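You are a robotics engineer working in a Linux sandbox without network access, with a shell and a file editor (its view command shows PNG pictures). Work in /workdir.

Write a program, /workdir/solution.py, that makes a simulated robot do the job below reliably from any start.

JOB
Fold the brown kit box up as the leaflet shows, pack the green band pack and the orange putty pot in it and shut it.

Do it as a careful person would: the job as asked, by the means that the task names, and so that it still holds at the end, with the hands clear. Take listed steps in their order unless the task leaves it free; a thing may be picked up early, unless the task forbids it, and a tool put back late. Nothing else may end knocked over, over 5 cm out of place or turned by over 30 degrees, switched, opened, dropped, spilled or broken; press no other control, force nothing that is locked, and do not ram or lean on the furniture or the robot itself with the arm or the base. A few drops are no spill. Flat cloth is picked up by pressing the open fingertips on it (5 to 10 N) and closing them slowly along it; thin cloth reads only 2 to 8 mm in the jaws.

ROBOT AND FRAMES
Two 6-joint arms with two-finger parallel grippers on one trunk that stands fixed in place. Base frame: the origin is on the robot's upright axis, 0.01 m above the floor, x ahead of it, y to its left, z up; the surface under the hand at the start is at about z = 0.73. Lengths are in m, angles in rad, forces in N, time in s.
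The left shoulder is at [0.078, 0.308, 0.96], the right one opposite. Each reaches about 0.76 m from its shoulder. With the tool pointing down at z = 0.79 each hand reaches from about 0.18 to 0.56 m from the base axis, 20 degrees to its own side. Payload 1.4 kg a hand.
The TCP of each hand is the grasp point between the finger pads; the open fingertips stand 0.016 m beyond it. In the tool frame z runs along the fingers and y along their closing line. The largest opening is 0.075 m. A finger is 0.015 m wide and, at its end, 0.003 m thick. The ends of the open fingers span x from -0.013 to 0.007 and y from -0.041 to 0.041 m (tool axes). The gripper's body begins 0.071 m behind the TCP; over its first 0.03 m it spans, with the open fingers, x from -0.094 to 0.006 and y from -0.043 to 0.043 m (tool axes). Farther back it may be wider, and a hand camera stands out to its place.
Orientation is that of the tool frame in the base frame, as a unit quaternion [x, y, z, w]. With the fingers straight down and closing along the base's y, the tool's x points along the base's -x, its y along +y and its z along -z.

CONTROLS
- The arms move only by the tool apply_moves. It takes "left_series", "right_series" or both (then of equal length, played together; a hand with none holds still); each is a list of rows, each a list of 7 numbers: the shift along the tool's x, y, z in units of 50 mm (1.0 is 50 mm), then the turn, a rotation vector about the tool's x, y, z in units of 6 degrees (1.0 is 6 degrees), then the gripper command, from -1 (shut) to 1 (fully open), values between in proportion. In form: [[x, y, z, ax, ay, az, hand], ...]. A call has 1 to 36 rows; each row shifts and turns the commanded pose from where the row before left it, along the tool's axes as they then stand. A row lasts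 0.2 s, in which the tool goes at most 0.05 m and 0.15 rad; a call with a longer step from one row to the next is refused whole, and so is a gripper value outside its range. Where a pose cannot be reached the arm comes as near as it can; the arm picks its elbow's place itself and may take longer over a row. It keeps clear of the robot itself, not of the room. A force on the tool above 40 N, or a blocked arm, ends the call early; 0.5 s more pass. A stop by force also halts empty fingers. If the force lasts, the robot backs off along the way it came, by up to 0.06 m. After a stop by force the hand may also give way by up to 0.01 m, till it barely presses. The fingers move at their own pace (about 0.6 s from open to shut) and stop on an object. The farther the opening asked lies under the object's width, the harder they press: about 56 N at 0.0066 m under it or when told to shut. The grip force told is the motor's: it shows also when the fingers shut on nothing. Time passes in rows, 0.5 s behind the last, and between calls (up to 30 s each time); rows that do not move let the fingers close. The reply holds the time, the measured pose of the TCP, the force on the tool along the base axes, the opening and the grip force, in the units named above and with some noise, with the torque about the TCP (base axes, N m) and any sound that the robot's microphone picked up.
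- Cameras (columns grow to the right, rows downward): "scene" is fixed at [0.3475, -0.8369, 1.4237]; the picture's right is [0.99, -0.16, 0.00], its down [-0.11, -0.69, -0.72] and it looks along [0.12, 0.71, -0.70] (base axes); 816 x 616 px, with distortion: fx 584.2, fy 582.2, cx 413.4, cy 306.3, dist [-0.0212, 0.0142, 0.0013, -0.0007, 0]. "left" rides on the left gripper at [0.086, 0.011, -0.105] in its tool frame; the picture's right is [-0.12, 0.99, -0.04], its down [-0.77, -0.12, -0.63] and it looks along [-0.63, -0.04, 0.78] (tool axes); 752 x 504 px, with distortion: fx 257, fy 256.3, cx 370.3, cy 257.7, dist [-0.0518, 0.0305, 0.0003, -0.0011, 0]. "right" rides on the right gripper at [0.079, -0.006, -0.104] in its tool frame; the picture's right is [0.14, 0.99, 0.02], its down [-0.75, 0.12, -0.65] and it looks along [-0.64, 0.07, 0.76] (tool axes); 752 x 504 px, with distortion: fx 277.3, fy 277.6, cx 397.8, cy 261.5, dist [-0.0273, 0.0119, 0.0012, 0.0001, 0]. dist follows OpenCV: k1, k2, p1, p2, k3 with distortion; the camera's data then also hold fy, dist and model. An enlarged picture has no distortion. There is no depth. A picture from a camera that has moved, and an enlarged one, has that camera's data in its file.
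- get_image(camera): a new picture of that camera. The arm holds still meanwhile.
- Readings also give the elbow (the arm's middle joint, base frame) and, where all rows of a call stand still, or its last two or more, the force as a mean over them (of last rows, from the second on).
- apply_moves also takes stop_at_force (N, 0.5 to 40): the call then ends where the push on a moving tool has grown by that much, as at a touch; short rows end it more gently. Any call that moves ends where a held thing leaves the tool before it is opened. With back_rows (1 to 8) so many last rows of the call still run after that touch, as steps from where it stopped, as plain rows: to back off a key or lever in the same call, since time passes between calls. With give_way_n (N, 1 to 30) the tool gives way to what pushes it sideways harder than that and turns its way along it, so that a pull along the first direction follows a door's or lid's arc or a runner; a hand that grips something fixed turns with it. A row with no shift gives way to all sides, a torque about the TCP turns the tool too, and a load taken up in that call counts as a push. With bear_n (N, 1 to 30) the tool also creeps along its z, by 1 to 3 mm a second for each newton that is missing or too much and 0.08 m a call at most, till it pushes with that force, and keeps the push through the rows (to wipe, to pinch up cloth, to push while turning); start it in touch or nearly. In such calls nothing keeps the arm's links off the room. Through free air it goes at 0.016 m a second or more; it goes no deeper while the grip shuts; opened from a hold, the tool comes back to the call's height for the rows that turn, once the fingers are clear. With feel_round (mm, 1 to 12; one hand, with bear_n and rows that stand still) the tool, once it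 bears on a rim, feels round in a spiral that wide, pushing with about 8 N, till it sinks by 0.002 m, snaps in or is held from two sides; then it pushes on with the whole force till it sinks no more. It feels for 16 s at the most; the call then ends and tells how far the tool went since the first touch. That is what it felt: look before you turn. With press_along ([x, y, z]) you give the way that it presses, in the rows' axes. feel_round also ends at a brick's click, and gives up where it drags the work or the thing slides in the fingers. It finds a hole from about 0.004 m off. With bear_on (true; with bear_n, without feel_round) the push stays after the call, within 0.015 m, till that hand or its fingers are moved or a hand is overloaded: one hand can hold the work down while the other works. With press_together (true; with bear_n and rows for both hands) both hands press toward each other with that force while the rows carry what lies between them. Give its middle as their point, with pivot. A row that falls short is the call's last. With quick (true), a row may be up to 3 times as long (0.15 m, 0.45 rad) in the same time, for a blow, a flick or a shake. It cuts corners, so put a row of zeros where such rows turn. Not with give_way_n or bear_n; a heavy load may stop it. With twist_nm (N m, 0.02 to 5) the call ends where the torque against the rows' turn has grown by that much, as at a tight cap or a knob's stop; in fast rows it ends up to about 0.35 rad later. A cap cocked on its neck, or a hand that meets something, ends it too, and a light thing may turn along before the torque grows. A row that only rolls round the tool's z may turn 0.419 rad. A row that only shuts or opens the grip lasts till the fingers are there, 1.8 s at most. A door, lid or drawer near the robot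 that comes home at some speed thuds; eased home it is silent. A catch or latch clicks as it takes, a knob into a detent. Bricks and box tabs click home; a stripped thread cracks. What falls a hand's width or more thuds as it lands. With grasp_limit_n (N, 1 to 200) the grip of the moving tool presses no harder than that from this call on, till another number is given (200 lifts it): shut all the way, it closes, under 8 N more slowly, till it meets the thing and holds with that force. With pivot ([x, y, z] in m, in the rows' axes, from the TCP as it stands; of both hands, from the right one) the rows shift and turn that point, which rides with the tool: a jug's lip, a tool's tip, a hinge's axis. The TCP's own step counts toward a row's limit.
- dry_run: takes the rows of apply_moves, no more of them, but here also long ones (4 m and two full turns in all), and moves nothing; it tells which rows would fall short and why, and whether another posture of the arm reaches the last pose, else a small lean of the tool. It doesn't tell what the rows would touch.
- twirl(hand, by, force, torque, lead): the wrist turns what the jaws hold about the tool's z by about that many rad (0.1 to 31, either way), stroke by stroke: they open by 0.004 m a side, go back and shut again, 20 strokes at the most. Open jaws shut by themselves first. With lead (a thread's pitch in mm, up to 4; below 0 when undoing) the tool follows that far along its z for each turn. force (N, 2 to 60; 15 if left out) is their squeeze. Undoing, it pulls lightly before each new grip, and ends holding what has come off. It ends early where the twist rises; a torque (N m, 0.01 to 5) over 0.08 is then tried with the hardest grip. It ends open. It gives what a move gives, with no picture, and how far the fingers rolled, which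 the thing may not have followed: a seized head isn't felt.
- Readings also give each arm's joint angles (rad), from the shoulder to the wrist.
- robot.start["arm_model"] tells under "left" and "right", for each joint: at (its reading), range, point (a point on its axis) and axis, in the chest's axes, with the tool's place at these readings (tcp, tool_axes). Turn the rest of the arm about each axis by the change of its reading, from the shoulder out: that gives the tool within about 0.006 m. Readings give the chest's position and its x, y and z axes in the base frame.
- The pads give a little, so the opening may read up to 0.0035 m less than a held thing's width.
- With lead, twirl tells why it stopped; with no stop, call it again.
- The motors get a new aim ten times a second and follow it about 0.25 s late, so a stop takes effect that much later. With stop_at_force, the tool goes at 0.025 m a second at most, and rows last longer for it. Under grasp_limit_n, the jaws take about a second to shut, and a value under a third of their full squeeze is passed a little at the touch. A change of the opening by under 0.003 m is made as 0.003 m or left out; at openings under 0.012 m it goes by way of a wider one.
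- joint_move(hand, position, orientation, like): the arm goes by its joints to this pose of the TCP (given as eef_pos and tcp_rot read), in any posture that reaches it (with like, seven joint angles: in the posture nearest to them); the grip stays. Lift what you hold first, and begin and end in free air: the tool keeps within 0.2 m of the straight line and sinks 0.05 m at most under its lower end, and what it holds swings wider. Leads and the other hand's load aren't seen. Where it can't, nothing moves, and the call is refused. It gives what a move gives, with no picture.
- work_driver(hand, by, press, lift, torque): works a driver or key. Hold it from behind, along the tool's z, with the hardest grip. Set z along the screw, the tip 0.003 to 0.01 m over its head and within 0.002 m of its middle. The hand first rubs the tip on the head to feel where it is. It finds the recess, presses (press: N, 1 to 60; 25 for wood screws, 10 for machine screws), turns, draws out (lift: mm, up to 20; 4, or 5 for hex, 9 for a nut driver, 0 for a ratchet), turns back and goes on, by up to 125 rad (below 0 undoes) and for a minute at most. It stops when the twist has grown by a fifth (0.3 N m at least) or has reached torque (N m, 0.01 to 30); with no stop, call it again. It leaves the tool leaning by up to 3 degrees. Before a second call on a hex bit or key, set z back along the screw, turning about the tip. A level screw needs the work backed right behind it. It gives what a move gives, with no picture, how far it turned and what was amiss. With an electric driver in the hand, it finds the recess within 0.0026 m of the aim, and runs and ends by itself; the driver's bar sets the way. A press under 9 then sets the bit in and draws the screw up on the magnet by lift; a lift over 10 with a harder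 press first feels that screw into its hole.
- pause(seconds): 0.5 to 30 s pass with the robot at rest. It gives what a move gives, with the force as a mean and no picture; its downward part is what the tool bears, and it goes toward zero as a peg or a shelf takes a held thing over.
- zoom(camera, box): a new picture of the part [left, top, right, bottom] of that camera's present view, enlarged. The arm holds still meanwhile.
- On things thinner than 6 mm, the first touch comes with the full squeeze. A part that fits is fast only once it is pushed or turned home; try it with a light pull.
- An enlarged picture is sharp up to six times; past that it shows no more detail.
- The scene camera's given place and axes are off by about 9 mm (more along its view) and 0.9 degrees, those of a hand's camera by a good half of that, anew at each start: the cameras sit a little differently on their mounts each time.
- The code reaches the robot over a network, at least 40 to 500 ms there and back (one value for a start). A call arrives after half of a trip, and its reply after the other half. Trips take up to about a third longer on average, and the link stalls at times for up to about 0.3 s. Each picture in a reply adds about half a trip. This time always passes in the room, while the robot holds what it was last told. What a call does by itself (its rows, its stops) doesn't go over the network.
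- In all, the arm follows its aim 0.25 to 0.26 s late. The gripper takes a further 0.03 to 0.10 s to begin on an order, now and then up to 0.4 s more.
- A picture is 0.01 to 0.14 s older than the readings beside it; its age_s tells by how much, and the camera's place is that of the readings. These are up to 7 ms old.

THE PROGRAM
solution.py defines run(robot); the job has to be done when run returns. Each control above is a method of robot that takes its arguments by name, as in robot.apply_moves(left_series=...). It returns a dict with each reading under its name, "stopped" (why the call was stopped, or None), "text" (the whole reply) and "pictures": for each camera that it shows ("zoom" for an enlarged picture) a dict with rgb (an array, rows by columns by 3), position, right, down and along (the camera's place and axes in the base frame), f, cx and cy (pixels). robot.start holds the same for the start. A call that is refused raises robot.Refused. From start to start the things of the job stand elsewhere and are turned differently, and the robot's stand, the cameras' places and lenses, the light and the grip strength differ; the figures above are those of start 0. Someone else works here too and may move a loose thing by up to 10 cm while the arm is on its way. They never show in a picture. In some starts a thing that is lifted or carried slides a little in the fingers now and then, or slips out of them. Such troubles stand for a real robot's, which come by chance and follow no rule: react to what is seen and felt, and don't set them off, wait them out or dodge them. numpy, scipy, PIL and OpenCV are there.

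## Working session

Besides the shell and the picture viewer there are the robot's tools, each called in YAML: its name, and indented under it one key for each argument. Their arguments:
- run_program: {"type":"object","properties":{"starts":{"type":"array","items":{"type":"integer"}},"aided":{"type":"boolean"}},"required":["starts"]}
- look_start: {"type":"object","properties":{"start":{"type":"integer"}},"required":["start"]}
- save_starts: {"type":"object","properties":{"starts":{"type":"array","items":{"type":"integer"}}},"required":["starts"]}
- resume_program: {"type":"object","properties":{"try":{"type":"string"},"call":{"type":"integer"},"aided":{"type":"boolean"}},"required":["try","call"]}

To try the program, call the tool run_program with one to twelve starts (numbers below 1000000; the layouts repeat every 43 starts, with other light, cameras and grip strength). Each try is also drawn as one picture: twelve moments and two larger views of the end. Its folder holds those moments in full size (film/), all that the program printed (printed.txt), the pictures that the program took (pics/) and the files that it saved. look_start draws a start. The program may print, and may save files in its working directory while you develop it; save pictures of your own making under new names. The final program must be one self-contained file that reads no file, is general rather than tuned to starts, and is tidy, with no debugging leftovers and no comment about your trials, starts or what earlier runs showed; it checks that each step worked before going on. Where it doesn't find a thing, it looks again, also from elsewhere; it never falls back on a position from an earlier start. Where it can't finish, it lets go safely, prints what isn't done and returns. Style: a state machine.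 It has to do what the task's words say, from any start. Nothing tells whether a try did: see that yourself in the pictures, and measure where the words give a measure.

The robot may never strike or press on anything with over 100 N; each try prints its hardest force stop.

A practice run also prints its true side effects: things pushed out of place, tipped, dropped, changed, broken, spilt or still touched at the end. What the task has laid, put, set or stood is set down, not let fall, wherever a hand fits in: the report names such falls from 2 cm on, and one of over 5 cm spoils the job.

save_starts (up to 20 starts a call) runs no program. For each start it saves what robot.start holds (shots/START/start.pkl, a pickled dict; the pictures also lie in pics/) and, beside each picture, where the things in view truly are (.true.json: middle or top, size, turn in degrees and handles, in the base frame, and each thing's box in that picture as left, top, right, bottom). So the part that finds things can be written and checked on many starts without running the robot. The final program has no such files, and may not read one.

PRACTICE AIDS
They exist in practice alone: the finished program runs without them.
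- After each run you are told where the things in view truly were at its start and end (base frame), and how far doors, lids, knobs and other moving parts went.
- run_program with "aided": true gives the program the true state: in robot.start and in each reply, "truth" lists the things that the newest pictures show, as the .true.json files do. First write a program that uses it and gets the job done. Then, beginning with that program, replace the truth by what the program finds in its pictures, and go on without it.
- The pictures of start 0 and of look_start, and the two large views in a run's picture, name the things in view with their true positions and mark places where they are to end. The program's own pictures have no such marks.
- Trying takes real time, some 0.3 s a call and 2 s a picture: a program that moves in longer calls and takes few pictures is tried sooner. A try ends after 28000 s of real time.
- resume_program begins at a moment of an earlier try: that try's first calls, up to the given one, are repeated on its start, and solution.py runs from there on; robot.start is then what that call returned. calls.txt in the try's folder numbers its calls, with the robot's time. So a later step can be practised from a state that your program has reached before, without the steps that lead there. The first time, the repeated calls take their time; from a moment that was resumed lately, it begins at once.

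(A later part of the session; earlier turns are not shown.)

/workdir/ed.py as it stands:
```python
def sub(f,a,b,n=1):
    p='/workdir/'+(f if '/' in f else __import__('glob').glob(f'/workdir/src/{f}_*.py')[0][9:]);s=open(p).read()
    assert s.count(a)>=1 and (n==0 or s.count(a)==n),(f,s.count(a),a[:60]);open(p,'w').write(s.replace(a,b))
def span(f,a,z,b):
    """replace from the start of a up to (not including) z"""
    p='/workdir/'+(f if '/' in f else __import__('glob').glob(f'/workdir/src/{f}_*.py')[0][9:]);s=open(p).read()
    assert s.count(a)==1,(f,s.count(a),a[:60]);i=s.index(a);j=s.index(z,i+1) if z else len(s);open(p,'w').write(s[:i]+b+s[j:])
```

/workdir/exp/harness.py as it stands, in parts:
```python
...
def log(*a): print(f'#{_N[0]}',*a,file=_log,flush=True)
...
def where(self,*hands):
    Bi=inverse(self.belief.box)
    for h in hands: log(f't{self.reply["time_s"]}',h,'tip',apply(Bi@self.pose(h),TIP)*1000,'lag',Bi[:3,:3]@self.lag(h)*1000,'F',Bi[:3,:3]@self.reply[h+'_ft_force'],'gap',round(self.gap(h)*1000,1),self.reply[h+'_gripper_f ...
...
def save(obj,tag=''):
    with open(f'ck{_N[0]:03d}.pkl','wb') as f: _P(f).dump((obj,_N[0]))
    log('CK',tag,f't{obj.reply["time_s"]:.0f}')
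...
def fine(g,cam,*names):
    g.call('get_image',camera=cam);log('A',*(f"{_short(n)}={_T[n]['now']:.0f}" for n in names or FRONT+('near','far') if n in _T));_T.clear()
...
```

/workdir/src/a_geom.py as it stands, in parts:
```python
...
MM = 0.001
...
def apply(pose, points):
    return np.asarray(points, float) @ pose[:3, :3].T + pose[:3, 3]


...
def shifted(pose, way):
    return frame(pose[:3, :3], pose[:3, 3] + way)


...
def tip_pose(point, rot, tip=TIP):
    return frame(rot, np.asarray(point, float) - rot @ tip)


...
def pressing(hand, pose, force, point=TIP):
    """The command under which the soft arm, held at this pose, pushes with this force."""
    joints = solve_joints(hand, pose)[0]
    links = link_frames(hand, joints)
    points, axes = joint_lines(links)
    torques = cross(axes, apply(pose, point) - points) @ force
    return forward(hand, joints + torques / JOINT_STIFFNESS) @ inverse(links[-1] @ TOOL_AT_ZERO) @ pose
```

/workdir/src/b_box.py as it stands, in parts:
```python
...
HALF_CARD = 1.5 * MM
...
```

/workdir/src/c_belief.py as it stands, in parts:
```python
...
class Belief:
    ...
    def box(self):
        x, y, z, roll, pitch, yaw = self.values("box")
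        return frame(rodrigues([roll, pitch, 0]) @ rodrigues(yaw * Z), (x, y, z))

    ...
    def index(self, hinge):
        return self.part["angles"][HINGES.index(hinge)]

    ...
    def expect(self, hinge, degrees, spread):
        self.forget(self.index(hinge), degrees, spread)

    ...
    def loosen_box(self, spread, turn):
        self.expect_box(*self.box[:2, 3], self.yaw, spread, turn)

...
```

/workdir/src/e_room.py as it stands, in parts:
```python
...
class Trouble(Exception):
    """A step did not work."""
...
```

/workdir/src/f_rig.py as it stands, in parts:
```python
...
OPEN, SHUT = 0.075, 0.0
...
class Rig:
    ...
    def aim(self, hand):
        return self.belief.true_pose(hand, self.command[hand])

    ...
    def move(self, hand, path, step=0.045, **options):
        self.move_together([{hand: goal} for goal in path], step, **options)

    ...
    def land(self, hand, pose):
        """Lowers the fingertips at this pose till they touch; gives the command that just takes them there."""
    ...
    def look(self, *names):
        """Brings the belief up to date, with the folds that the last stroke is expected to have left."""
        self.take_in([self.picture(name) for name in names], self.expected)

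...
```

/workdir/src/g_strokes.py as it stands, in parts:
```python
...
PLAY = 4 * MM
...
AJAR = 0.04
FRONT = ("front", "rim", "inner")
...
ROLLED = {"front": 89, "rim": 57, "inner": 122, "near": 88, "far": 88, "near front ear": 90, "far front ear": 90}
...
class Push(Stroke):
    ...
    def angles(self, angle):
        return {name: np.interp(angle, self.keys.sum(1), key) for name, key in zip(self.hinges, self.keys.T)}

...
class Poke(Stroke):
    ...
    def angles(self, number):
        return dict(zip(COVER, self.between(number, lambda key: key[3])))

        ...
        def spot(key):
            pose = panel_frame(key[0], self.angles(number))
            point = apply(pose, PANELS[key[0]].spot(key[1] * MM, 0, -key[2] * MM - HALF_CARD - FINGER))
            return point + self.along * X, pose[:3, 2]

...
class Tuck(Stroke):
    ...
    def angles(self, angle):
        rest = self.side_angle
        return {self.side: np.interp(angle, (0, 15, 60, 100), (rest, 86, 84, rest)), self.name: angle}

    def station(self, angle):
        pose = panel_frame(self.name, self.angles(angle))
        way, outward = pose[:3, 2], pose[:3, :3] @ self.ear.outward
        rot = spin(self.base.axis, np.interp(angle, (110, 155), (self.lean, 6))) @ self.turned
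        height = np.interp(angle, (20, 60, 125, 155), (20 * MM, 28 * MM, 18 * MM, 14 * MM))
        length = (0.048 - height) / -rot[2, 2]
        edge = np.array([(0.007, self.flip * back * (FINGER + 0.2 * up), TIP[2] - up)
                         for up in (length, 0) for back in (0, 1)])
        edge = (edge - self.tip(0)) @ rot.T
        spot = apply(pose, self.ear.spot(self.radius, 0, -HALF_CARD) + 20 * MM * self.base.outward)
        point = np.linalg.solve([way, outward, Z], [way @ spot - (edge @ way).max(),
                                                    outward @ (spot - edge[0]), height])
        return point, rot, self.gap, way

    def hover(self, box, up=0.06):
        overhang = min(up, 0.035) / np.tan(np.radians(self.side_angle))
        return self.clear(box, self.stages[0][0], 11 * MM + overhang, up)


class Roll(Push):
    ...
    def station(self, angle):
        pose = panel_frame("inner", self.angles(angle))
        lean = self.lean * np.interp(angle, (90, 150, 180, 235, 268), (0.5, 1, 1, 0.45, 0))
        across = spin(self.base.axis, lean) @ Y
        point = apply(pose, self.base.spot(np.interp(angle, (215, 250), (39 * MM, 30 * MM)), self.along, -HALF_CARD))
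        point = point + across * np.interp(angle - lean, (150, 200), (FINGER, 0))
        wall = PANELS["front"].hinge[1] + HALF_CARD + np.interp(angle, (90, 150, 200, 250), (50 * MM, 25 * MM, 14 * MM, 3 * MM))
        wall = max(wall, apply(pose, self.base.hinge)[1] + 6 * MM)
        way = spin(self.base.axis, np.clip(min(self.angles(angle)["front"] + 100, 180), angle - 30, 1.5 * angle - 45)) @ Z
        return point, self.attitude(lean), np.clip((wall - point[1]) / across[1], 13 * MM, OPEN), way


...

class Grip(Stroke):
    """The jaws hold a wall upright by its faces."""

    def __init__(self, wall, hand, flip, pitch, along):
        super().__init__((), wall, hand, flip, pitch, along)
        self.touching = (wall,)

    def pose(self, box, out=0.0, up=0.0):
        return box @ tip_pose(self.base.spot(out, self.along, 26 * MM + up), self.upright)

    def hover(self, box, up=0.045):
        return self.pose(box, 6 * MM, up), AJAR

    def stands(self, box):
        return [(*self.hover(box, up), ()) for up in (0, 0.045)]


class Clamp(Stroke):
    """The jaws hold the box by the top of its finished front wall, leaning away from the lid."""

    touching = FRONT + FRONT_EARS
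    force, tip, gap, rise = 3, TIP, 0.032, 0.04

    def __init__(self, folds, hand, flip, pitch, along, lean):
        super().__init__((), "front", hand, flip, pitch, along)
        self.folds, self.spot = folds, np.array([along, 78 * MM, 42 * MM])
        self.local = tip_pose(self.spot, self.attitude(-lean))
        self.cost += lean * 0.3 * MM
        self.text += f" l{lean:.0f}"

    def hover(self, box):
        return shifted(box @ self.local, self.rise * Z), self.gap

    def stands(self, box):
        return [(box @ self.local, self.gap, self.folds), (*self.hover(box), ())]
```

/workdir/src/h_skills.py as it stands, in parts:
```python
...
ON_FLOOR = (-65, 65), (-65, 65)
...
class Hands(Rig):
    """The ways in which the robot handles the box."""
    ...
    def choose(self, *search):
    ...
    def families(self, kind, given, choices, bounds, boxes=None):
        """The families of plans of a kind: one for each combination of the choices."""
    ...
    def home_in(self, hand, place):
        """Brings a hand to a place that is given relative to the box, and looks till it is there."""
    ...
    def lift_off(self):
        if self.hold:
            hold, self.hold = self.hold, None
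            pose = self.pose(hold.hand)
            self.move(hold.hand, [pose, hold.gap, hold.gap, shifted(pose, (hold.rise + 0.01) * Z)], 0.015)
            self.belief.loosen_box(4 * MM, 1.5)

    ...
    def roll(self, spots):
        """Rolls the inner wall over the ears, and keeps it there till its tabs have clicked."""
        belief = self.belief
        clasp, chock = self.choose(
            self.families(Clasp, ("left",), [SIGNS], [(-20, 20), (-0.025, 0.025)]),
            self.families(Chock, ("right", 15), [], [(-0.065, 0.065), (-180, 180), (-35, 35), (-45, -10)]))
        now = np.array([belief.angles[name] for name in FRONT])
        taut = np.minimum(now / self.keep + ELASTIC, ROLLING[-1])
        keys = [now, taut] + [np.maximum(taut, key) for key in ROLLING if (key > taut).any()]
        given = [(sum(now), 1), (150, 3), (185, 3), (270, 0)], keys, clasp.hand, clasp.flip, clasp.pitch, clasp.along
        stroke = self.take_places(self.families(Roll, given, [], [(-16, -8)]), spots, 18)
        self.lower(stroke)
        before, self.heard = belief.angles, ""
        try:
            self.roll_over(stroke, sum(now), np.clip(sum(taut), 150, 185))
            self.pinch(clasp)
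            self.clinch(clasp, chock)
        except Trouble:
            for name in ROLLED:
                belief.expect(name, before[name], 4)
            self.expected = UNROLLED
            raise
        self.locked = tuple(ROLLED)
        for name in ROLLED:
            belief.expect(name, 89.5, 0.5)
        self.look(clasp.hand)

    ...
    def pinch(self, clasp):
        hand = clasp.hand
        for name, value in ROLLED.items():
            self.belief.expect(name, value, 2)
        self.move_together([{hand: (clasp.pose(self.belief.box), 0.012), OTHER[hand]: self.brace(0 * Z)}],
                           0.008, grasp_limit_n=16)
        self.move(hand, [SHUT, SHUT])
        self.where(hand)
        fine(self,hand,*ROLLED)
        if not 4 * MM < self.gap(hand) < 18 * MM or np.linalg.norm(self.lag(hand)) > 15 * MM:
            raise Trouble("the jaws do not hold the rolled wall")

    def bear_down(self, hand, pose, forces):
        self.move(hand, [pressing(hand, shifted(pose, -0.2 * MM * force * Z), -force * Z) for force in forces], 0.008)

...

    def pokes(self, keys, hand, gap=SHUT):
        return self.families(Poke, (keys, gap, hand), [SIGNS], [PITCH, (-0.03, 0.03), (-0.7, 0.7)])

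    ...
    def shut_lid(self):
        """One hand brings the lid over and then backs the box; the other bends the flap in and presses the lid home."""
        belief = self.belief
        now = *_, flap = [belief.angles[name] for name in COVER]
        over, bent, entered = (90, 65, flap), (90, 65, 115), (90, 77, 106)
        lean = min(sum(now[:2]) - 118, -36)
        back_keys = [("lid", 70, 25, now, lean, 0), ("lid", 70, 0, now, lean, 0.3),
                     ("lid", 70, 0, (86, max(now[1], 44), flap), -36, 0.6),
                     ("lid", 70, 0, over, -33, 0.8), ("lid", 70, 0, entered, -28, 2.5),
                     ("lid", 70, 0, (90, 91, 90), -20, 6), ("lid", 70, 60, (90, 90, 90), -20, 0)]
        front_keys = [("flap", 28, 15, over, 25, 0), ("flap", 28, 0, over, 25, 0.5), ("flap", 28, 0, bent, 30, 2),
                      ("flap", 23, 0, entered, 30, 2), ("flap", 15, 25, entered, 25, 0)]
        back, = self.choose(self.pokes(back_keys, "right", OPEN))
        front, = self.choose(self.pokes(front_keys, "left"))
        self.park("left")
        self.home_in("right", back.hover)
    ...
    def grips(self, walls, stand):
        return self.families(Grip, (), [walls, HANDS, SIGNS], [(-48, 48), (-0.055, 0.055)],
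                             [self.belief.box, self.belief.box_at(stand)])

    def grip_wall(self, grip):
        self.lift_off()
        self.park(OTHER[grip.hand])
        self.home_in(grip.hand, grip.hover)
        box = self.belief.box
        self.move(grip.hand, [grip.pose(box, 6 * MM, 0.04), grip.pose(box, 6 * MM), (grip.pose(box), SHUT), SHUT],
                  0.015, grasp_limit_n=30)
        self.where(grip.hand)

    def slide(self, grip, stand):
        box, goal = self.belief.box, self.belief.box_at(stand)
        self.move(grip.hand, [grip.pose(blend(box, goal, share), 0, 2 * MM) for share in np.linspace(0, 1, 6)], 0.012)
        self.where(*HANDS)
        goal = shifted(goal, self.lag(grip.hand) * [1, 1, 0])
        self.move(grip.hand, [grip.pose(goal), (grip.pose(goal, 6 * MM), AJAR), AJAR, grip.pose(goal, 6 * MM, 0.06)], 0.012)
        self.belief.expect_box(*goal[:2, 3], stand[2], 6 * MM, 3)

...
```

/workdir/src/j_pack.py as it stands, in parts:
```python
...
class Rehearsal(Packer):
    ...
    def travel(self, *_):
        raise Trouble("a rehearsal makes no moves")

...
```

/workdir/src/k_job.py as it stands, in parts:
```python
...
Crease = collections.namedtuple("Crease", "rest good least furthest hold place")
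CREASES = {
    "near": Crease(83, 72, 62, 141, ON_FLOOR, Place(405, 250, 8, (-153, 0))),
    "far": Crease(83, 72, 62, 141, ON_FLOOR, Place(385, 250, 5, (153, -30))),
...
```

```bash
cd /workdir && ./L 081:12 | head -120; ls runs | tail -15; df -h /workdir | tail -1
```

```text
/workdir/runs/081_start12
#19 item green 1.0 [688 99 755] 87 [686 110 765] -92.0 0
#19 item orang 1.0 [705 2 755] 0 [701 10 768] 167.0 0
#19 covered 0 CK
#19 Prise right near at39 f-1 p-8 g69
#36 felt 2.5
#42 fit r 0.87 d [-2 -8 -1] -1 near=8~4/15 CK
#42 Prise right near at38 f-1 p-7 g59
#44 fit r 0.88 d [-2 -8 -1] -1 near=10/15
#55 fit r 0.81 d [0 -7 -1] -1 near=55/56 CK
#55 Push right near at38 f-1 p-16 g40
#60 lowered 1
#74 fit r 0.82 d [-2 -9 -1] -1 near=87/82 CK
#74 roomiest 24.9 1 Grip right near at0 f1 p1 g0
#78 fit r 0.77 d [-2 -12 -2] 0 near=86/82
#83 Prise right far at-3 f1 p20 g62
#109 fit r 0.87 d [6 -6 -3] -1 far=1~3/0 CK
#109 Prise right far at-8 f1 p22 g52
#125 fit r 0.86 d [5 -8 -3] -1 far=8~4/0 CK
#125 Prise right far at-8 f1 p19 g50
#127 fit r 0.74 d [4 -7 -3] -1 far=6/0
#140 fit r 0.88 d [6 -7 -3] -1 far=16/16 CK
#140 Push right far at22 f-1 p26 g52
#158 lowered 4
#167 fit r 0.88 d [4 -9 -3] -1 far=76/76 CK CK
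#167 roomiest 18.9 1 Grip left near at0 f-1 p0 g0
#179 Tuck right far at0 f1 p7 t2 l-8 g40
#188 felt 2.4
#194 lowered 2
#206 fit r 0.85 d [2 -7 -4] -1 fbe=99/100 CK
#206 Tuck right near at0 f-1 p-4 t1 l-9 g40
#211 lowered 0
#223 fit r 0.88 d [2 -7 -4] -1 nbe=98/97 CK
#223 Tuck left far at0 f-1 p-15 t-13 l-4 g40
#239 lowered -2
#249 fit l 0.85 d [4 -7 -2] 0 ffe=75/74 CK
#249 Tuck left near at0 f1 p6 t30 l-9 g40
#254 lowered 2
#264 fit l 0.84 d [2 -8 -3] 0 nfe=80/79 CK CK
#264 Prise left inner at-3 f1 p-0 g59
#289 fit l 0.82 d [3 -5 -2] 0 front=3/1 rim=10~5/17 inner=8~5/4 CK
#289 Push left inner at0 f1 p1 g58
#293 fit r 0.86 d [1 -7 -2] 0 rim=10~5/17
#301 fit l 0.83 d [1 -5 -2] 0 rim=11~5/17
#304 lowered 3
#314 fit l 0.80 d [3 -7 -2] 0 front=40/40 rim=19~5/25 inner=13~5/7 CK
#314 Clasp left inner at5 f1 p4 g0
#314 Roll left inner at5 f1 p4 g0
#316 fit l 0.76 d [3 -7 -2] 0 rim=19~5/25 inner=13~5/7
#319 lowered 4
#321 A front=76 rim=50 inner=17 near=74 far=69 nfe=85 ffe=87
#330 A front=93 rim=52 inner=33 near=82 far=81 nfe=116 ffe=126
#341 TEXT stopped in row 2 (left hand): the held thing left the tool; the commanded pose is now the measured one ['stopped in row 2 (left hand): the held thing left the tool; the commanded pose is now the measured one']
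#344 A front=89 rim=48 inner=103 near=86 far=86 nfe=90 ffe=90
#347 A front=90 rim=54 inner=122 near=87 far=87 nfe=90 ffe=90
#360 roomiest 4.6 19
#364 A front=90 rim=59 inner=120
#368 A front=90 rim=72 inner=108
#369 TEXT None ['heard: click, click']
#372 fit l 0.76 d [3 -10 -2] -1  CK CK
#372 roomiest 19.2 1 Grip right near at0 f1 p-0 g0
#380 Prise right far wing at4 f1 p11 g58
#389 felt -2.9
#404 fit r 0.86 d [4 -10 -2] -1 fw=14/15 CK
#404 Push right far wing at2 f1 p21 g40
#409 lowered 1
#420 fit r 0.69 d [2 -10 -2] 0 fw=95/89 CK
#420 roomiest 19.4 1 Grip right near at0 f1 p-0 g0
#427 fit r 0.76 d [9 -10 -2] -1 inner=89/93
#432 fit rs 0.73 d [7 -8 -2] -1 inner=89/93
#432 Prise right near wing at-22 f-1 p-13 g55
#436 fit l 0.89 d [6 -6 -2] -1 inner=89/93
#443 fit r 0.91 d [3 -7 -1] -1 inner=89/93
#452 fit r 0.91 d [3 -8 -0] -1 inner=89/93 nw=13/12 CK
#452 roomiest 19.5 1 Grip right near at0 f1 p-0 g0
#456 fit r 0.76 d [8 -10 -0] -1 inner=89/93
#461 fit rs 0.66 d [7 -8 -0] -1 inner=89/93
#461 Push right far wing at-2 f1 p17 g50
#466 fit l 0.83 d [7 -8 0] -1 inner=89/93
#475 fit r 0.60 d [5 -11 -0] -2 inner=89/93
#478 lowered 1
#485 fit r 0.82 d [5 -12 -0] -2 inner=89/93 fw=96/95 CK
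#485 roomiest 19.7 1 Grip right near at0 f1 p-0 g0
#491 fit r 0.75 d [8 -10 0] 0 inner=89/93
#496 fit rs 0.70 d [7 -8 -0] 0 inner=89/93
#496 Push right near wing at-31 f-1 p-23 g69
#500 fit l 0.83 d [6 -7 0] 0 inner=89/93
#509 fit r 0.82 d [3 -8 -0] -1 inner=89/93
#512 lowered 0
#524 fit r 0.80 d [5 -10 -0] -2 inner=89/94 nw=95/96 CK
#524 Prise right flap at34 f-1 p2 g52
#526 fit r 0.87 d [3 -10 0] -1 inner=89/94
#538 fit r 0.85 d [2 -12 0] -1 inner=89/94 flap=14/14 CK
#538 Push right flap at39 f-1 p18 g40
#540 fit r 0.86 d [2 -11 0] -1 inner=89/94
#543 lowered 2
#552 fit r 0.79 d [3 -11 0] -1 inner=89/94 flap=68/67 CK CK
#552 roomiest 18.1 1 Grip right near at0 f1 p0 g0
#556 fit r 0.74 d [8 -9 0] -1 inner=89/94
#561 fit rs 0.74 d [4 -7 0] -1 inner=89/94
#561 Prise right lid at5 f-1 p3 g61
#566 fit l 0.79 d [5 -6 0] -1 inner=89/94
#574 fit r 0.75 d [0 -10 0] -1 inner=89/94
#576 fit r 0.79 d [1 -10 0] -1 inner=89/94
#587 fit r 0.75 d [1 -10 0] -1 inner=89/94 lid=17/16 CK
#587 Poke right lid at0 f-1 p-3 s-0.2 g0 Clamp left front at-12 f1 p-2 l7 g32
#591 fit l 0.76 d [6 -6 0] 0 inner=89/94
#596 fit r 0.71 d [2 -8 1] -1 tilt1 inner=89/94
#598 fit r 0.70 d [2 -8 1] -1 tilt1 inner=89/94
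#601 lowered 2
#603 A back=12 lid=36
#606 A back=88 lid=19
#610 fit lr 0.75 d [3 -8 2] -1 rim=89/85 inner=89/94 back=38/38 lid=18/18 CK CK
#613 item orang 1.0 [705 5 757] 0 [701 10 768] 167.0 0
#613 item green 1.0 [689 105 757] 87 [686 110 765] -92.0 0
#615 item green 1.0 [692 104 757] 87 [686 110 765] -92.0 0
#615 item orang 1.0 [709 1 757] 0 [701 10 768] 167.0 0
#615 stand [397 5 4] -2.2 5
#615 stand [401 -1 3] -2.2 1
#615 stand [403 -101 3] -2.2 1
079_start12
079_start7
080_start0
080_start1
080_start7
081_start1
081_start10
081_start12
081_start13
081_start2
081_start4
081_start6
081_start7
081_start8
081_start9
/dev/vda        252G  5.4G   76G   7% /
```

```bash
cd /workdir && ./L 081:2 300 430 -v | cut -c1-170 | grep -v drive | head -60; ls runs/081_start2/ck3*; ls exp | tr '\n' ' '
```

```text
/workdir/runs/081_start2
#300 fit r 0.84 [400 -144] -4 d [-1 -4 2] -1 
#305 t662.8 right tip [5.6 -37.7 2.5] lag [-1.4 1.6 4.6] F [0.7 -0.5 7.7] gap 0.0 36.3 tilt [-7.7 -3.7]
#306 t663.8 right tip [4.6 -38.4 0] lag [1.9 8.5 10.6] F [-1.5 -0.1 26.2] gap 0.0 36.0 tilt [-7.8 -3.6]
#308 fit l 0.88 [401 -143] -4 d [0 -3 2] -1 
#315 t678.2 left tip [-4 166.8 -1.2] lag [-1.9 -0.8 4.1] F [1.2 -1.1 6.4] gap 61.9 0.1 tilt [2.8 6.8]
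#315 felt 3.2
#316 t680.5 left tip [-4 154 0.5] lag [-13.9 46.2 -7.2] F [-9.8 16.5 2.8] gap 62.9 5.8 tilt [2.5 7]
#318 t686.8 left tip [7.8 97.2 56.2] lag [0.8 0.2 0.3] F [-7.3 5 0.9] gap 61.9 0.1 tilt [0.2 12.5]
#321 fit l 0.88 [402 -141] -4 d [1 -1 2] -1 front=1/0 rim=9~5/12 inner=7~5/5 CK
#321 stand [402 -141 -4] 8.1 0
#321 planned Push left inner at-12 f1 p-9 g40 Hold right [-11 -65] lean [-18 -14] x [-0.9 0.1]
#325 fit r 0.78 [401 -143] -4 d [-0 -3 2] -1 
#329 t709.5 right tip [-6.5 -65.8 2.7] lag [-1.9 -1.4 2.1] F [-1.3 -1.8 9.2] gap 0.0 35.8 tilt [-17.4 -14.2]
#330 t711.3 right tip [-12.5 -68.9 -0.9] lag [31.2 27.5 15.1] F [0 0.9 21.4] gap 0.0 35.7 tilt [-16.8 -13.1]
#332 fit l 0.88 [402 -143] -4 d [1 -3 2] -1 
#335 lowered 3
#336 t725.5 left tip [-4.9 139.3 42.4] lag [-4 19.9 -5.1] F [-1.4 5.7 0.8] gap 40.3 2.4 tilt [-9.8 7.4]
#342 t735.8 left tip [-4.9 42.4 85.4] lag [0.4 2 2.2] F [-6 7.9 0.8] gap 40.1 0.6 tilt [-9.8 7.6]
#345 fit l 0.78 [401 -144] -4 d [0 -4 2] -1 front=41/40 rim=20~5/23 inner=11~5/9 CK
#345 stand [401 -144 -4] 2.4 0
#345 planned Clasp left inner at17 f1 p-13 g0 Hold right [-45 60] lean [-17 -40] x [-1 0.3]
#345 planned Roll left inner at17 f1 p-13 g0 Hold right [-11 -65] lean [-18 -14] x [-0.9 0.1]
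#347 fit l 0.74 [401 -143] -4 d [0 -3 2] -1 
#350 lowered 2
#351 t750.9 left tip [21.9 91.9 75.7] lag [1.2 3.7 4.4] F [0.4 2.4 3.4] gap 51.4 0.1 tilt [-12.8 7]
#352 A front=77 rim=42 inner=17 near=72 far=72 nfe=85 ffe=85
#361 A front=95 rim=42 inner=37 near=79 far=79 nfe=117 ffe=117
#362 t760.7 left tip [22.3 79.1 70.8] lag [-0.9 -0.9 -1.6] F [5.7 -5.5 0.6] gap 54.5 0.0 tilt [-12.9 8.6]
#373 TEXT stopped in row 1 (left hand): the held thing left the tool; the commanded pose is now the measured one ['stopped in row 1 (left hand): the held thing left the t
#376 A front=89 rim=38 inner=109 near=85 far=85 nfe=90 ffe=90
#378 t778.1 left tip [22.2 74 30.5] lag [4.9 -4.1 -1.6] F [-5.5 4.3 -2.7] gap 16.3 12.5 tilt [-13.5 1.9]
#379 A front=90 rim=42 inner=116 near=86 far=86 nfe=90 ffe=90
#383 fit r 0.79 [399 -138] -5 d [0 0 1] -2 rim=58/47
#385 fit r 0.73 [398 -137] -5 d [1 -1 2] -1 rim=58/49
#388 t788.7 right tip [-36.7 60.7 4.4] lag [-0.2 1.3 3.1] F [-1.5 -2.5 6.6] gap 0.0 36.2 tilt [-16.7 -40.3]
#389 t792.0 right tip [-41.7 72.6 -0] lag [16.6 28.9 34] F [-1.1 -3.8 20.9] gap 0.0 36.0 tilt [-16.4 -39.3]
#390 roomiest 7.4 18 Hold left [-9 75] lean [-8 13] x [-0.6 -0.8] Hold right [-45 60] lean [-17 -40] x [-1 0.3]
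#393 fit l 0.69 [399 -136] -5 d [5 -7 2] -1 
#394 A front=90 rim=57 inner=121
#397 t804.0 left tip [-19.8 85.8 42.3] lag [25.8 -54.9 29.6] F [-1.1 0.1 29.3] gap 0.0 40.5 tilt [-6.1 10.7]
#397 t804.0 right tip [-42.1 71.1 -0.1] lag [16.7 29 33.9] F [-1 -3.3 17.6] gap 0.0 36.4 tilt [-16.2 -39.2]
#398 A front=90 rim=69 inner=110
#402 t815.5 left tip [-20.9 84.7 42.2] lag [24.6 -56 29.5] F [3.3 -1.3 28.7] gap 0.0 41.2 tilt [-6.1 10.7]
#402 t815.5 right tip [-43.6 71.3 -0.1] lag [15 29 33.9] F [-1 -2 18.8] gap 0.0 35.9 tilt [-15.8 -39.5]
#403 A front=90 rim=69 inner=109
#407 t827.0 left tip [-20 85.9 42.3] lag [25.6 -54.8 29.6] F [-1.9 1.7 28.8] gap 0.0 40.5 tilt [-6.2 10.6]
#407 t827.0 right tip [-43.8 70.2 -0.5] lag [14.9 28 33.5] F [-0.1 -1.3 19] gap 0.0 35.5 tilt [-15.8 -39.5]
#408 A front=90 rim=70 inner=108
#412 t838.7 left tip [-19.7 86 42.3] lag [25.9 -54.7 29.6] F [-2.6 0.8 28.8] gap 0.0 40.9 tilt [-6.2 10.5]
#412 t838.7 right tip [-43.4 70.5 -0] lag [15.2 28.2 34] F [-0.7 -0.4 19.1] gap 0.0 35.3 tilt [-15.8 -39.5]
#413 A front=90 rim=70 inner=107
#418 TROUBLE the tabs have not clicked
#427 fit lr 0.83 [396 -134] -6 d [3 -6 1] -1 front=54/54 rim=48/38 inner=62/70 ffe=77~4/81
#427 item green 1.0 [616 21 742] 114
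#427 item orang 1.0 [628 -97 742] 0
#427 stand [395 -145 5] 3.8 0
#427 roomiest 14.6 1 Grip right far at2 f-1 p6 g0
#429 fit r 0.75 [396 -135] -6 d [3 -7 1] -1 rim=47/38 inner=63/70 ffe=77~4/81
#430 t911.3 right tip [90.1 -5.5 22.8] lag [-1.4 -3.7 -3.3] F [-0.2 0.6 -2.6] gap 11.5 0.0 tilt [0.4 -5.1]
runs/081_start2/ck321.pkl
runs/081_start2/ck345.pkl
drag.py e1.py e10.py e11.py e12.py e13.py e14.py e15.py e16.py e17.py e18.py e19.py e2.py e3.py e4.py e5.py e6.py e7.py e8.py e9.py fakehooks.py harness.py job.py meet.py p0.py pull.py rig0.py u.py 
```

```bash
cd /workdir && cat > exp/c1.py <<'E'
VERB=0
def clinch(self, clasp, chock):
    belief, hand, other = self.belief, clasp.hand, chock.hand
    self.clasp,self.chock=clasp,chock;self.state='front';save(self,'pinched')
    self.move(hand,[SHUT,SHUT,SHUT],grasp_limit_n=35);self.where(hand);fine(self,hand,*ROLLED)
    self.lift_off()
    with contextlib.suppress(Unseen):
        self.home_in(other, chock.hover)
    self.land(other, belief.box @ chock.local)
    onward = belief.box[:3, 1]
    seat = shifted(belief.box @ chock.local, (chock.slack + PLAY) * onward)
    self.seat=seat
    seating = [pressing(other, seat, side * onward - down * Z, chock.tip) for side,down in ((4,2), (6,2), (6,15),(3,15))]
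    self.move(other, seating, 0.006)
    self.where(other);fine(self,hand,*ROLLED)
    self.move(hand, [0.03, 0.03, clasp.pose(belief.box, 0.055)], 0.02, grasp_limit_n=200)
    belief.loosen_box(4 * MM, 2)
    press, _ = self.choose(self.families(Press, (hand, 27), [], [(-0.05, 0.05), (-180, 180), (-30, 30), (-10, 35)]),
                        self.families(lambda: chock, (), [], []))
    with contextlib.suppress(Unseen):
        self.home_in(hand, press.hover)
    fine(self,hand,*FRONT)
    self.press=press;save(self,'hover')
    for dy in (2,0,-2,-4,-6):
        pose = shifted(belief.box @ press.local,dy*MM*onward)
        pose=self.land(hand,pose)
        log('dy',dy)
        for f in (6,12,20,27):
            self.bear_down(hand,pose,(f,));fine(self,hand,*FRONT)
        self.where(hand)
        self.move(hand,[pose,shifted(pose,8*MM*Z)],0.008);fine(self,hand,*FRONT)
        if 'click' in self.heard: break
    raise SystemExit
Hands.clinch=clinch
E
./mk exp/c1.py 081_start2/ck345.pkl
cat > A <<'E'
#!/bin/bash
# compact angles log
./L "$@" -v | grep -v -E ' drive | stand |planned' | sed -E 's/ A front=([0-9]+) rim=([0-9]+) inner=([0-9]+)/ @\1\/\2\/\3/; s/ \[[0-9]+ -?[0-9]+\] -?[0-9]+ d/ d/; s/ t[0-9.]+ / /; s/TEXT stopped.*left the tool.*/released/' | cut -c1-150 | awk '/ @/{printf " %s", substr($0,index($0,"@")+1);next}{printf "\n%s",$0}END{print ""}'
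E
chmod +x A
```

```text
(no output)
```

resume_program:
  try: "081_start2"
  call: 345
  aided: true

```text
start 2: the program ran to its end; ended at 1025 s after 189 calls; force stops 0; side effects: kit box is still touched; kit box inner is still touched; picture: runs/082_start2/film.png
truly, at the start (base frame, m): brown kit box middle [0.436, -0.22, 0.733], turned -158.0 degrees; green band pack middle [0.61, 0.029, 0.751], turned -65.0 degrees; brown kit box inside top [0.436, -0.222, 0.735], turned -158.0 degrees; orange putty pot middle [0.621, -0.087, 0.754], turned -177.0 degrees; brown kit box right side middle [0.326, -0.264, 0.733], turned to 0.0 degrees (shut 90.0, open 0.0); blue lead middle [0.455, 0.391, 0.745]; brown kit box right back ear middle [0.366, -0.364, 0.734], turned to 0.3 degrees (shut 90.0, open 0.0); red lead middle [0.457, 0.36, 0.745]; brown kit box back wall middle [0.476, -0.321, 0.734], turned to 0.3 degrees (shut 90.0, open 0.0); black lead middle [0.459, 0.328, 0.745]; blue plug middle [0.227, 0.376, 0.749], turned 93.0 degrees; brown kit box right front ear middle [0.286, -0.164, 0.733], turned to 0.3 degrees (shut 90.0, open 0.0); yellow lead middle [0.461, 0.298, 0.745]; brown kit box front wall middle [0.396, -0.12, 0.733], turned to 0.1 degrees (shut 90.0, open 0.0); red plug middle [0.229, 0.345, 0.749], turned -85.0 degrees; black plug middle [0.231, 0.314, 0.749], turned 93.0 degrees
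truly, at the end (base frame, m): brown kit box middle [0.398, -0.134, 0.733], turned 176.0 degrees; green band pack middle [0.61, 0.029, 0.751], turned -65.0 degrees; orange putty pot middle [0.621, -0.087, 0.754], turned -177.0 degrees; brown kit box wall top middle [0.404, -0.056, 0.787], turned to 81.2 degrees (shut 90.0, open 0.0); brown kit box right front ear middle [0.341, -0.051, 0.76], turned to 89.6 degrees (shut 90.0, open 0.0); brown kit box inner wall middle [0.404, -0.059, 0.761], turned to 99.1 degrees (shut 90.0, open 0.0); brown kit box front wall middle [0.404, -0.053, 0.76], turned to 89.6 degrees (shut 90.0, open 0.0); brown kit box right side middle [0.306, -0.127, 0.76], turned to 88.9 degrees (shut 90.0, open 0.0); brown kit box left side middle [0.49, -0.141, 0.76], turned to 88.9 degrees (shut 90.0, open 0.0); brown kit box right back ear middle [0.33, -0.206, 0.76], turned to 93.1 degrees (shut 90.0, open 0.0); kit goods board middle [0.614, -0.012, 0.737], turned -82.0 degrees; suction unit middle [0.339, 0.171, 0.79], turned -176.0 degrees; brown kit box right lid wing middle [0.275, -0.34, 0.733], turned to 0.1 degrees (shut 90.0, open 0.0); brown kit box left lid wing middle [0.489, -0.356, 0.733], turned to 0.1 degrees (shut 90.0, open 0.0); muscle stimulator middle [0.598, 0.187, 0.79], turned -176.0 degrees; green lead middle [0.463, 0.267, 0.745]
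truly, parts that move: brown kit box right side turns from 90 (shut) to 0 (open) degrees: 0 at the start, 0 to 136.7 on the way, 88.9 at the end; brown kit box right back ear turns from 90 (shut) to 0 (open) degrees: 0.3 at the start, -4.3 to 156.8 on the way, 93.1 at the end; brown kit box back wall turns from 90 (shut) to 0 (open) degrees: 0.3 at the start, -1.5 to 1.2 on the way, 0 at the end; brown kit box right front ear turns from 90 (shut) to 0 (open) degrees: 0.3 at the start, -4.3 to 136.5 on the way, 89.6 at the end; brown kit box front wall turns from 90 (shut) to 0 (open) degrees: 0.1 at the start, -0 to 95.2 on the way, 89.6 at the end; brown kit box wall top turns from 90 (shut) to 0 (open) degrees: 0 at the start, -0.1 to 81.2 on the way, 81.2 at the end; brown kit box right lid wing turns from 90 (shut) to 0 (open) degrees: 0 at the start, 0 to 0.1 on the way, 0.1 at the end; brown kit box lid turns from 90 (shut) to 0 (open) degrees: 0.9 at the start, -0.3 to 0.9 on the way, -0.3 at the end
```

```bash
cd /workdir && ./A . 370
```

```text
/workdir/runs/082_start2
#374 released 89/38/103 near=85 far=85 nfe=89 ffe=89
#378 left tip [13.8 73.8 29.8] lag [4.9 -4.3 -2.6] F [3.2 -3.2 -1.6] gap 18.7 13.4 tilt [-11.9 2.2] 89/41/113 near=86 far=86 nfe=90 ffe=90
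#379 TROUBLE the jaws do not hold the rolled wall
#390 fit lr 0.80 d [1 -5 2] -1 front=53/53 rim=43/24 inner=43/62
#390 item green 1.0 [612 21 744] 115
#390 item orang 1.0 [624 -96 744] 0
#392 fit r 0.73 d [1 -5 3] -1 rim=44/24 inner=43/62
#397 right tip [-0.7 -34.5 1.9] lag [-1.7 -0.2 3.2] F [-4.8 -2.2 7.1] gap 0.0 36.1 tilt [-3.3 -26.1]
#398 right tip [-0.5 -38.1 -0.1] lag [-1.8 24.8 15.7] F [-1.7 0.4 18.9] gap 0.0 36.4 tilt [-3.5 -25.5]
#401 fit l 0.83 d [1 -5 3] -1 rim=45/24 inner=42/62
#404 lowered 2
#407 A front=-0 rim=7 inner=-8 near=79 far=78 nfe=79 ffe=77
#409 fit l 0.89 d [-2 -5 3] -2 front=12/13 rim=17~5/15 inner=8~10/10 CK
#411 fit l 0.88 d [-2 -5 3] -2 
#414 lowered 1
#415 left tip [3.9 120.9 48.5] lag [-0.9 2.4 -3.5] F [0.6 1.3 -2.9] gap 40.1 0.7 tilt [-24.4 10.9]
#420 left tip [0.1 46.4 86.5] lag [2.6 2.3 1.8] F [0.1 1.5 1.8] gap 40.1 0.6 tilt [-23.8 6.5]
#423 fit l 0.88 d [-1 -5 3] -1 front=20/20 rim=28~5/22 inner=16~5/23 CK
#425 fit l 0.83 d [-1 -5 3] -1 rim=28~4/22 inner=16~4/23
#428 lowered 2
#428 left tip [-2.4 147.9 49.3] lag [0.3 -0.8 2.5] F [0 -0.7 2.2] gap 40.1 0.0 tilt [-22.9 6]
#433 left tip [-1.6 46.8 86.4] lag [2.2 2.6 1.6] F [-2.5 5.1 1.3] gap 40.1 0.3 tilt [-23.5 6.7]
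#436 fit l 0.76 d [-1 -4 3] -1 front=28/29 rim=30~5/22 inner=15~4/23 near=80/75 far=78/73 CK
#438 fit l 0.63 d [-1 -3 3] -1 rim=31~4/22 inner=14~4/23 near=80/75 far=78/73
#441 lowered 2
#442 left tip [19.2 93.8 69.8] lag [3.6 3.7 1.9] F [-4.2 3.8 1.9] gap 37.0 0.1 tilt [-12.3 9.4] 59/32/55 near=75 far=72 nfe=79 ffe=78 94/31/59 near=81 far=81 nfe=120 ffe=125
#454 left tip [19.5 83.7 68.1] lag [3 -3 -1.3] F [6.2 -5.2 0.7] gap 41.3 0.2 tilt [-12 10.9] 91/26/82 near=83 far=86 nfe=98 ffe=106
#468 left tip [17.9 86.4 66.8] lag [1.3 -0.3 -2.4] F [7.6 -5.3 0.4] gap 41.3 0.3 tilt [-11.7 10.2] 92/30/73 near=84 far=86 nfe=107 ffe=114
#483 left tip [17.7 85.2 66.5] lag [1.2 -1.5 -2.7] F [3.7 -2.1 -0.5] gap 41.5 0.0 tilt [-11.6 10.3] 91/52/124 near=89 far=89 nfe=90 ffe=90
#501 left tip [10.5 77.6 30.1] lag [-0.2 -0.4 -1.9] F [-2.1 2.5 0.4] gap 9.8 25.1 tilt [-11.5 0.9] 90/49/124 near=88 far=88 nfe=90 ffe=90 CK
#503 left tip [10.1 77.7 29.9] lag [-0.5 -0.3 -2] F [-8.9 6.5 -1] gap 8.6 33.1 tilt [-11.3 0.5] 91/54/123 near=88 far=88 nfe=90 ffe=90
#507 fit r 0.72 d [-0 0 1] -1 tilt1 
#511 right tip [-40.4 61.2 4.2] lag [-0.2 2.1 4.3] F [-1.4 -2 7.6] gap 0.0 36.3 tilt [-17.2 -40.3]
#512 right tip [-45.5 72.7 -0.4] lag [16.9 28.5 32.9] F [-0.3 0.2 16] gap 0.0 36.1 tilt [-16.8 -39.4] 90/58/121 near=88 far=88 nfe=90 ffe=90
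#514 roomiest 5.8 18 Hold left [-4 75] lean [-14 6] x [-0.7 -0.8] Hold right [-48 60] lean [-17 -40] x [-1 0.2]
#516 fit l 0.79 d [0 -5 3] -1  90/59/120 CK
#524 left tip [-3.6 77.1 53.9] lag [-0.2 -0.3 4.2] F [-2.5 1.8 8.7] gap 0.0 39.3 tilt [-13.5 5.3]
#524 dy 2 90/61/118 90/72/109
#529 TEXT None ['heard: click, click'] 90/80/100 90/81/99
#532 left tip [-10.3 82.9 40.9] lag [34.8 -49.7 24] F [4.1 -3.1 27.7] gap 0.0 39.1 tilt [-12.2 4.3] 90/81/99
```

```bash
cd /workdir && grep -h -o "heard: [a-z, ]*" runs/*/log.txt | sort | uniq -c; for d in $(grep -l "Poke left" runs/*/log.txt | tail -14); do echo $d; grep -B3 -A6 -m1 "Poke right.*g75" $d | grep " fit " | sed -E 's/ +/ /g' | cut -c1-140; grep -B40 -m1 "Poke right.*g75" $d | grep " fit " | tail -1 | sed -E 's/ +/ /g' | cut -c1-60; done 2>/dev/null | tail -42; grep -n "class Trouble" -A12 src/*.py | head -30; grep -n "raise " src/e_room.py
```

```text
     13 heard: click, click
#728 fit l156/165 box [366. -53. 735.] -0.8 d [-11. -7. 3.] 0 
#731 fit l145/162 box [364. -48. 735.] -0.9 d [-11. -6. 3.] 0 lid=71/71
#734 fit l159/167 box [364. -44. 735.] -0.9 d [-12. -6. 3.] 0 lid=67/67
runs/073_start0/log.txt
#661 fit r 0.71 [380. -62.] 4 d [-13. 1. 3.] 0 rim=89/85 inner=89/94
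#664 fit l 0.70 [384. -58.] 4 d [-10. -1. 3.] 0 rim=89/85 inner=89/94
#667 fit l 0.74 [388. -56.] 4 d [-10. 0. 3.] 0 rim=89/85 inner=89/94
#653 fit r 0.81 [380. -62.] 3 d [-13. 1. 3.] -1 rim=89/85 in
runs/077_start3/log.txt
#648 fit r 0.71 [434. 16.] -4 d [-9. -3. 1.] 1 rim=89/83 inner=89/97
#652 fit rs 0.76 [390. -8.] 3 d [-10. -2. 1.] 0 rim=89/83 inner=89/97
#655 fit r 0.70 [390. -8.] 3 d [-10. -2. 1.] 0 rim=89/83 inner=89/97
#658 fit l 0.69 [393. 4.] 3 d [-9. -5. 1.] 0 rim=89/83 inner=89/97 back=96/90 lid=45/53
#660 fit l 0.68 [393. 5.] 3 d [-9. -4. 1.] 0 rim=89/83 inner=89/97 back=97/90 lid=44/53
#663 fit l 0.81 [393. 6.] 3 d [-9. -3. 1.] 0 rim=89/83 inner=89/97
#666 fit l 0.77 [396. 9.] 3 d [-10. -4. 1.] 0 rim=89/83 inner=89/97
#652 fit rs 0.76 [390. -8.] 3 d [-10. -2. 1.] 0 rim=89/83 in
runs/081_start1/log.txt
#713 fit r 0.84 [384. -37.] 3 d [-0. -3. 5.] 0 rim=89/75 inner=89/104
#716 fit l 0.69 [388. -30.] 3 d [ 3. -2. 5.] 1 rim=89/75 inner=89/104
#718 fit l 0.68 [388. -29.] 3 d [ 3. -1. 5.] 1 rim=89/75 inner=89/104
#721 fit l 0.80 [391. -26.] 3 d [ 4. -0. 5.] 0 rim=89/75 inner=89/104
#704 fit l 0.76 [386. -38.] 3 d [ 2. -3. 3.] 0 rim=89/75 inn
runs/081_start12/log.txt
#678 fit r 0.65 [397. 6.] 4 d [ 3. -7. 2.] -1 rim=89/85 inner=89/94
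#681 fit l 0.71 [398. 16.] 5 d [ 4. -9. 2.] -1 rim=89/85 inner=89/94 lid=49/54
#683 fit l 0.68 [399. 16.] 5 d [ 5. -9. 2.] -1 rim=89/85 inner=89/94 back=95/91 lid=48/54
#686 fit l 0.83 [398. 17.] 5 d [ 4. -10. 2.] -1 rim=89/85 inner=89/94
#689 fit l 0.83 [399. 19.] 5 d [ 4. -9. 2.] -1 rim=89/85 inner=89/94
#670 fit l 0.74 [397. 6.] 4 d [ 3. -7. 2.] -1 rim=89/85 inne
runs/081_start6/log.txt
#783 fit rs 0.81 [414. -65.] 3 d [-7. -3. 0.] 0 rim=89/83 inner=89/96
#786 fit r 0.66 [413. -65.] 3 d [-8. -3. 1.] 0 rim=89/83 inner=89/96
#790 fit l 0.24 [445. -69.] -44 d [ 26. -96. 1.] -46 rim=89/83 inner=89/96 back=94/64 lid=69/23
#783 fit rs 0.81 [414. -65.] 3 d [-7. -3. 0.] 0 rim=89/83 in
runs/081_start7/log.txt
#723 fit rs 0.80 [325. -24.] -2 d [0. 2. 1.] 0 rim=89/72 inner=89/107
#726 fit r 0.75 [324. -24.] -2 d [-1. 2. 1.] 0 rim=89/72 inner=89/107
#729 fit l 0.64 [320. -19.] -1 d [-5. 1. 1.] 1 rim=89/72 inner=89/107
#731 fit l 0.64 [320. -18.] -1 d [-5. 2. 1.] 1 rim=89/72 inner=89/107
#734 fit l 0.71 [321. -19.] -1 d [-4. -0. 1.] 1 rim=89/72 inner=89/107 flap=73/67
#723 fit rs 0.80 [325. -24.] -2 d [0. 2. 1.] 0 rim=89/72 inn
src/e_room.py:17:class Trouble(Exception):
src/e_room.py-18-    """A step did not work."""
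src/e_room.py-19-
src/e_room.py-20-
src/e_room.py-21-class NoRoom(Trouble):
src/e_room.py-22-    """A step cannot be made where things now stand."""
src/e_room.py-23-
src/e_room.py-24-
src/e_room.py-25-class Unseen(Trouble):
src/e_room.py-26-    """The pictures do not show what they should."""
src/e_room.py-27-
src/e_room.py-28-
src/e_room.py-29-def extents(parts, directions):
94:            raise Trouble("the %s hand's way is barred" % self.hand)
118:        raise Trouble("the %s arm finds no free way" % self.hand)
```

```bash
cd /workdir && cat > tmp/f1.py <<'E'
from ed import *
# sides
sub('k','Crease(83, 72, 62, 141, ON_FLOOR','Crease(93, 82, 66, 160, ON_FLOOR',2)
sub('g','''        return {self.side: np.interp(angle, (0, 15, 60, 100), (rest, 86, 84, rest)), self.name: angle}''',
'''        sides = rest, min(rest + 7, 96), min(rest + 5, 91.5), min(rest, 91.5)
        return {self.side: np.interp(angle, (0, 15, 60, 100), sides), self.name: angle}''')
sub('g','(110, 155), (self.lean, 6))','(110, 155), (self.lean, 9))')
sub('g','overhang = min(up, 0.035) / np.tan(np.radians(self.side_angle))','overhang = min(up, 0.035) / np.tan(np.radians(min(self.side_angle, 90)))')
span('g','class Grip(Stroke):','class Clamp(Stroke)','''class Grip(Stroke):
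    """The jaws hold a wall upright by its faces."""

    def __init__(self, angles, wall, hand, flip, pitch, along):
        super().__init__((), wall, hand, flip, pitch, along)
        self.touching, self.overhang = (wall,), 30 * MM * np.cos(np.radians(angles[wall]))

    def pose(self, box, out=0.0, up=0.0):
        return box @ tip_pose(self.base.spot(out, self.along, 26 * MM + up), self.upright)

    def hover(self, box, up=0.045):
        return self.pose(box, self.overhang, up), AJAR

    def stands(self, box):
        return [(*self.hover(box, up), ()) for up in (0, 0.045)]


''')
sub('h','self.families(Grip, (), [walls','self.families(Grip, (self.belief.angles,), [walls')
sub('h','[grip.pose(box, 6 * MM, 0.04), grip.pose(box, 6 * MM), (grip.pose(box), SHUT), SHUT],\n                  0.015','[grip.hover(box, 0.04), grip.hover(box, 0), (grip.pose(box), SHUT), SHUT], 0.015')
sub('h','[grip.pose(goal), (grip.pose(goal, 6 * MM), AJAR), AJAR, grip.pose(goal, 6 * MM, 0.06)]','[grip.pose(goal), grip.hover(goal, 0), AJAR, grip.hover(goal, 0.06)]')
# roll start
sub('g','''        point = apply(pose, self.base.spot(np.interp(angle, (215, 250), (39 * MM, 30 * MM)), self.along, -HALF_CARD))
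''','''        radius = np.interp(angle, (100, 150, 215, 250), (29, 39, 39, 30)) * MM
        point = apply(pose, self.base.spot(radius, self.along, -HALF_CARD))
''')
# pinch and clinch
sub('h','''                           0.008, grasp_limit_n=16)
        self.move(hand, [SHUT, SHUT])
''','''                           0.008, grasp_limit_n=35)
        self.move(hand, [SHUT, SHUT, SHUT])
''')
span('h','    def clinch(self, clasp, chock):','    def pokes(','''    def come_over(self, plan):
        """Brings a hand over its place while the other one hides much of the box."""
        self.travel(plan.hand, *plan.hover(self.belief.box))
        with contextlib.suppress(Unseen):
            self.look(plan.hand)

    def clinch(self, clasp, chock):
        """One hand keeps the foot of the inner wall in while the other presses the tabs into their slots."""
        belief, hand, other = self.belief, clasp.hand, chock.hand
        self.lift_off()
        self.come_over(chock)
        self.land(other, belief.box @ chock.local)
        onward = belief.box[:3, 1]
        seat = shifted(belief.box @ chock.local, (chock.slack + PLAY) * onward)

        def chocking(*forces):
            self.move(other, [pressing(other, seat, push * onward - down * Z, chock.tip) for push, down in forces], 0.006)

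        chocking((4, 2), (6, 2), (6, chock.force), (3, chock.force))
        self.where(other)
        self.move(hand, [0.03, 0.03, shifted(self.aim(hand), 0.055 * Z)], 0.02, grasp_limit_n=200)
        belief.loosen_box(4 * MM, 2)
        press, _ = self.choose(self.families(Press, (hand, 27), [], [(-0.05, 0.05), (-180, 180), (-30, 30), (-10, 35)]),
                               self.families(lambda: chock, (), [], []))
        self.come_over(press)
        fine(self,hand,*FRONT)
        pose = self.land(hand, belief.box @ press.local)
        for push in (7, 9, 11, 12):
            self.bear_down(hand, pose, (6, 12, 20, press.force))
            self.where(hand, other)
            fine(self,hand,*FRONT)
            if "click" not in self.heard:
                chocking((3, 0), (push, 0), (push, 5), (2, 5))
                fine(self,hand,*FRONT)
            if "click" in self.heard:
                break
            self.bear_down(hand, pose, (10,))
            chocking((3, 0), (push, 0), (push, chock.force), (3, chock.force))
            fine(self,hand,*FRONT)
        self.move(hand, [pose, press.hover(belief.box)], 0.012)
        self.move(other, [self.pose(other), shifted(chock.hover(belief.box)[0], -5 * MM * onward)], 0.008)
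        belief.loosen_box(5 * MM, 2)
        if "click" not in self.heard:
            raise Trouble("the tabs have not clicked")

''')
sub('h','''        for name in ROLLED:
            belief.expect(name, 89.5, 0.5)
''','''        for name in ROLLED:
            belief.expect(name, {"rim": 81, "inner": 99}.get(name, 89.5), 0.5)
''')
# shut
sub('h','''        back_keys = [("lid", 70, 25, now, lean, 0), ("lid", 70, 0, now, lean, 0.3),
                     ("lid", 70, 0, (86, max(now[1], 44), flap), -36, 0.6),''','''        back_keys = [("lid", 135, 25, now, lean, 0), ("lid", 135, 0, now, lean, 0.3),
                     ("lid", 100, 0, (80, max(now[1], 46), flap), -36, 0.6),''')
E
PYTHONPATH=. python3 tmp/f1.py && ./mk exp/job.py && (timeout 560 python3 fake.py 4 8 2>&1 | tail -50 | cut -c1-200)
```

```text
4 cpu161 t973 n381 short0 shifts8 11 11 11 10 9 17 -8 -7 0 -0 -4 -10 -12 -10 -0 14 15 2 -6 -5 -2 0 -10 0 6 8 8 3 6 9 8 15 3 6 8 -1 -1 4 -1 5 4 2 2 -2 2
8 cpu151 t1044 n400 short0 shifts7 4 10 6 7 15 14 -1 -12 1 1 -17 -10 -10 -12 6 -2 1 3 12 1 6 8 9 10 -14 -13 -17 2 3 9 9 13 15 5 13 10 5 6 1
   #325 TROUBLE the left arm finds no free way
```

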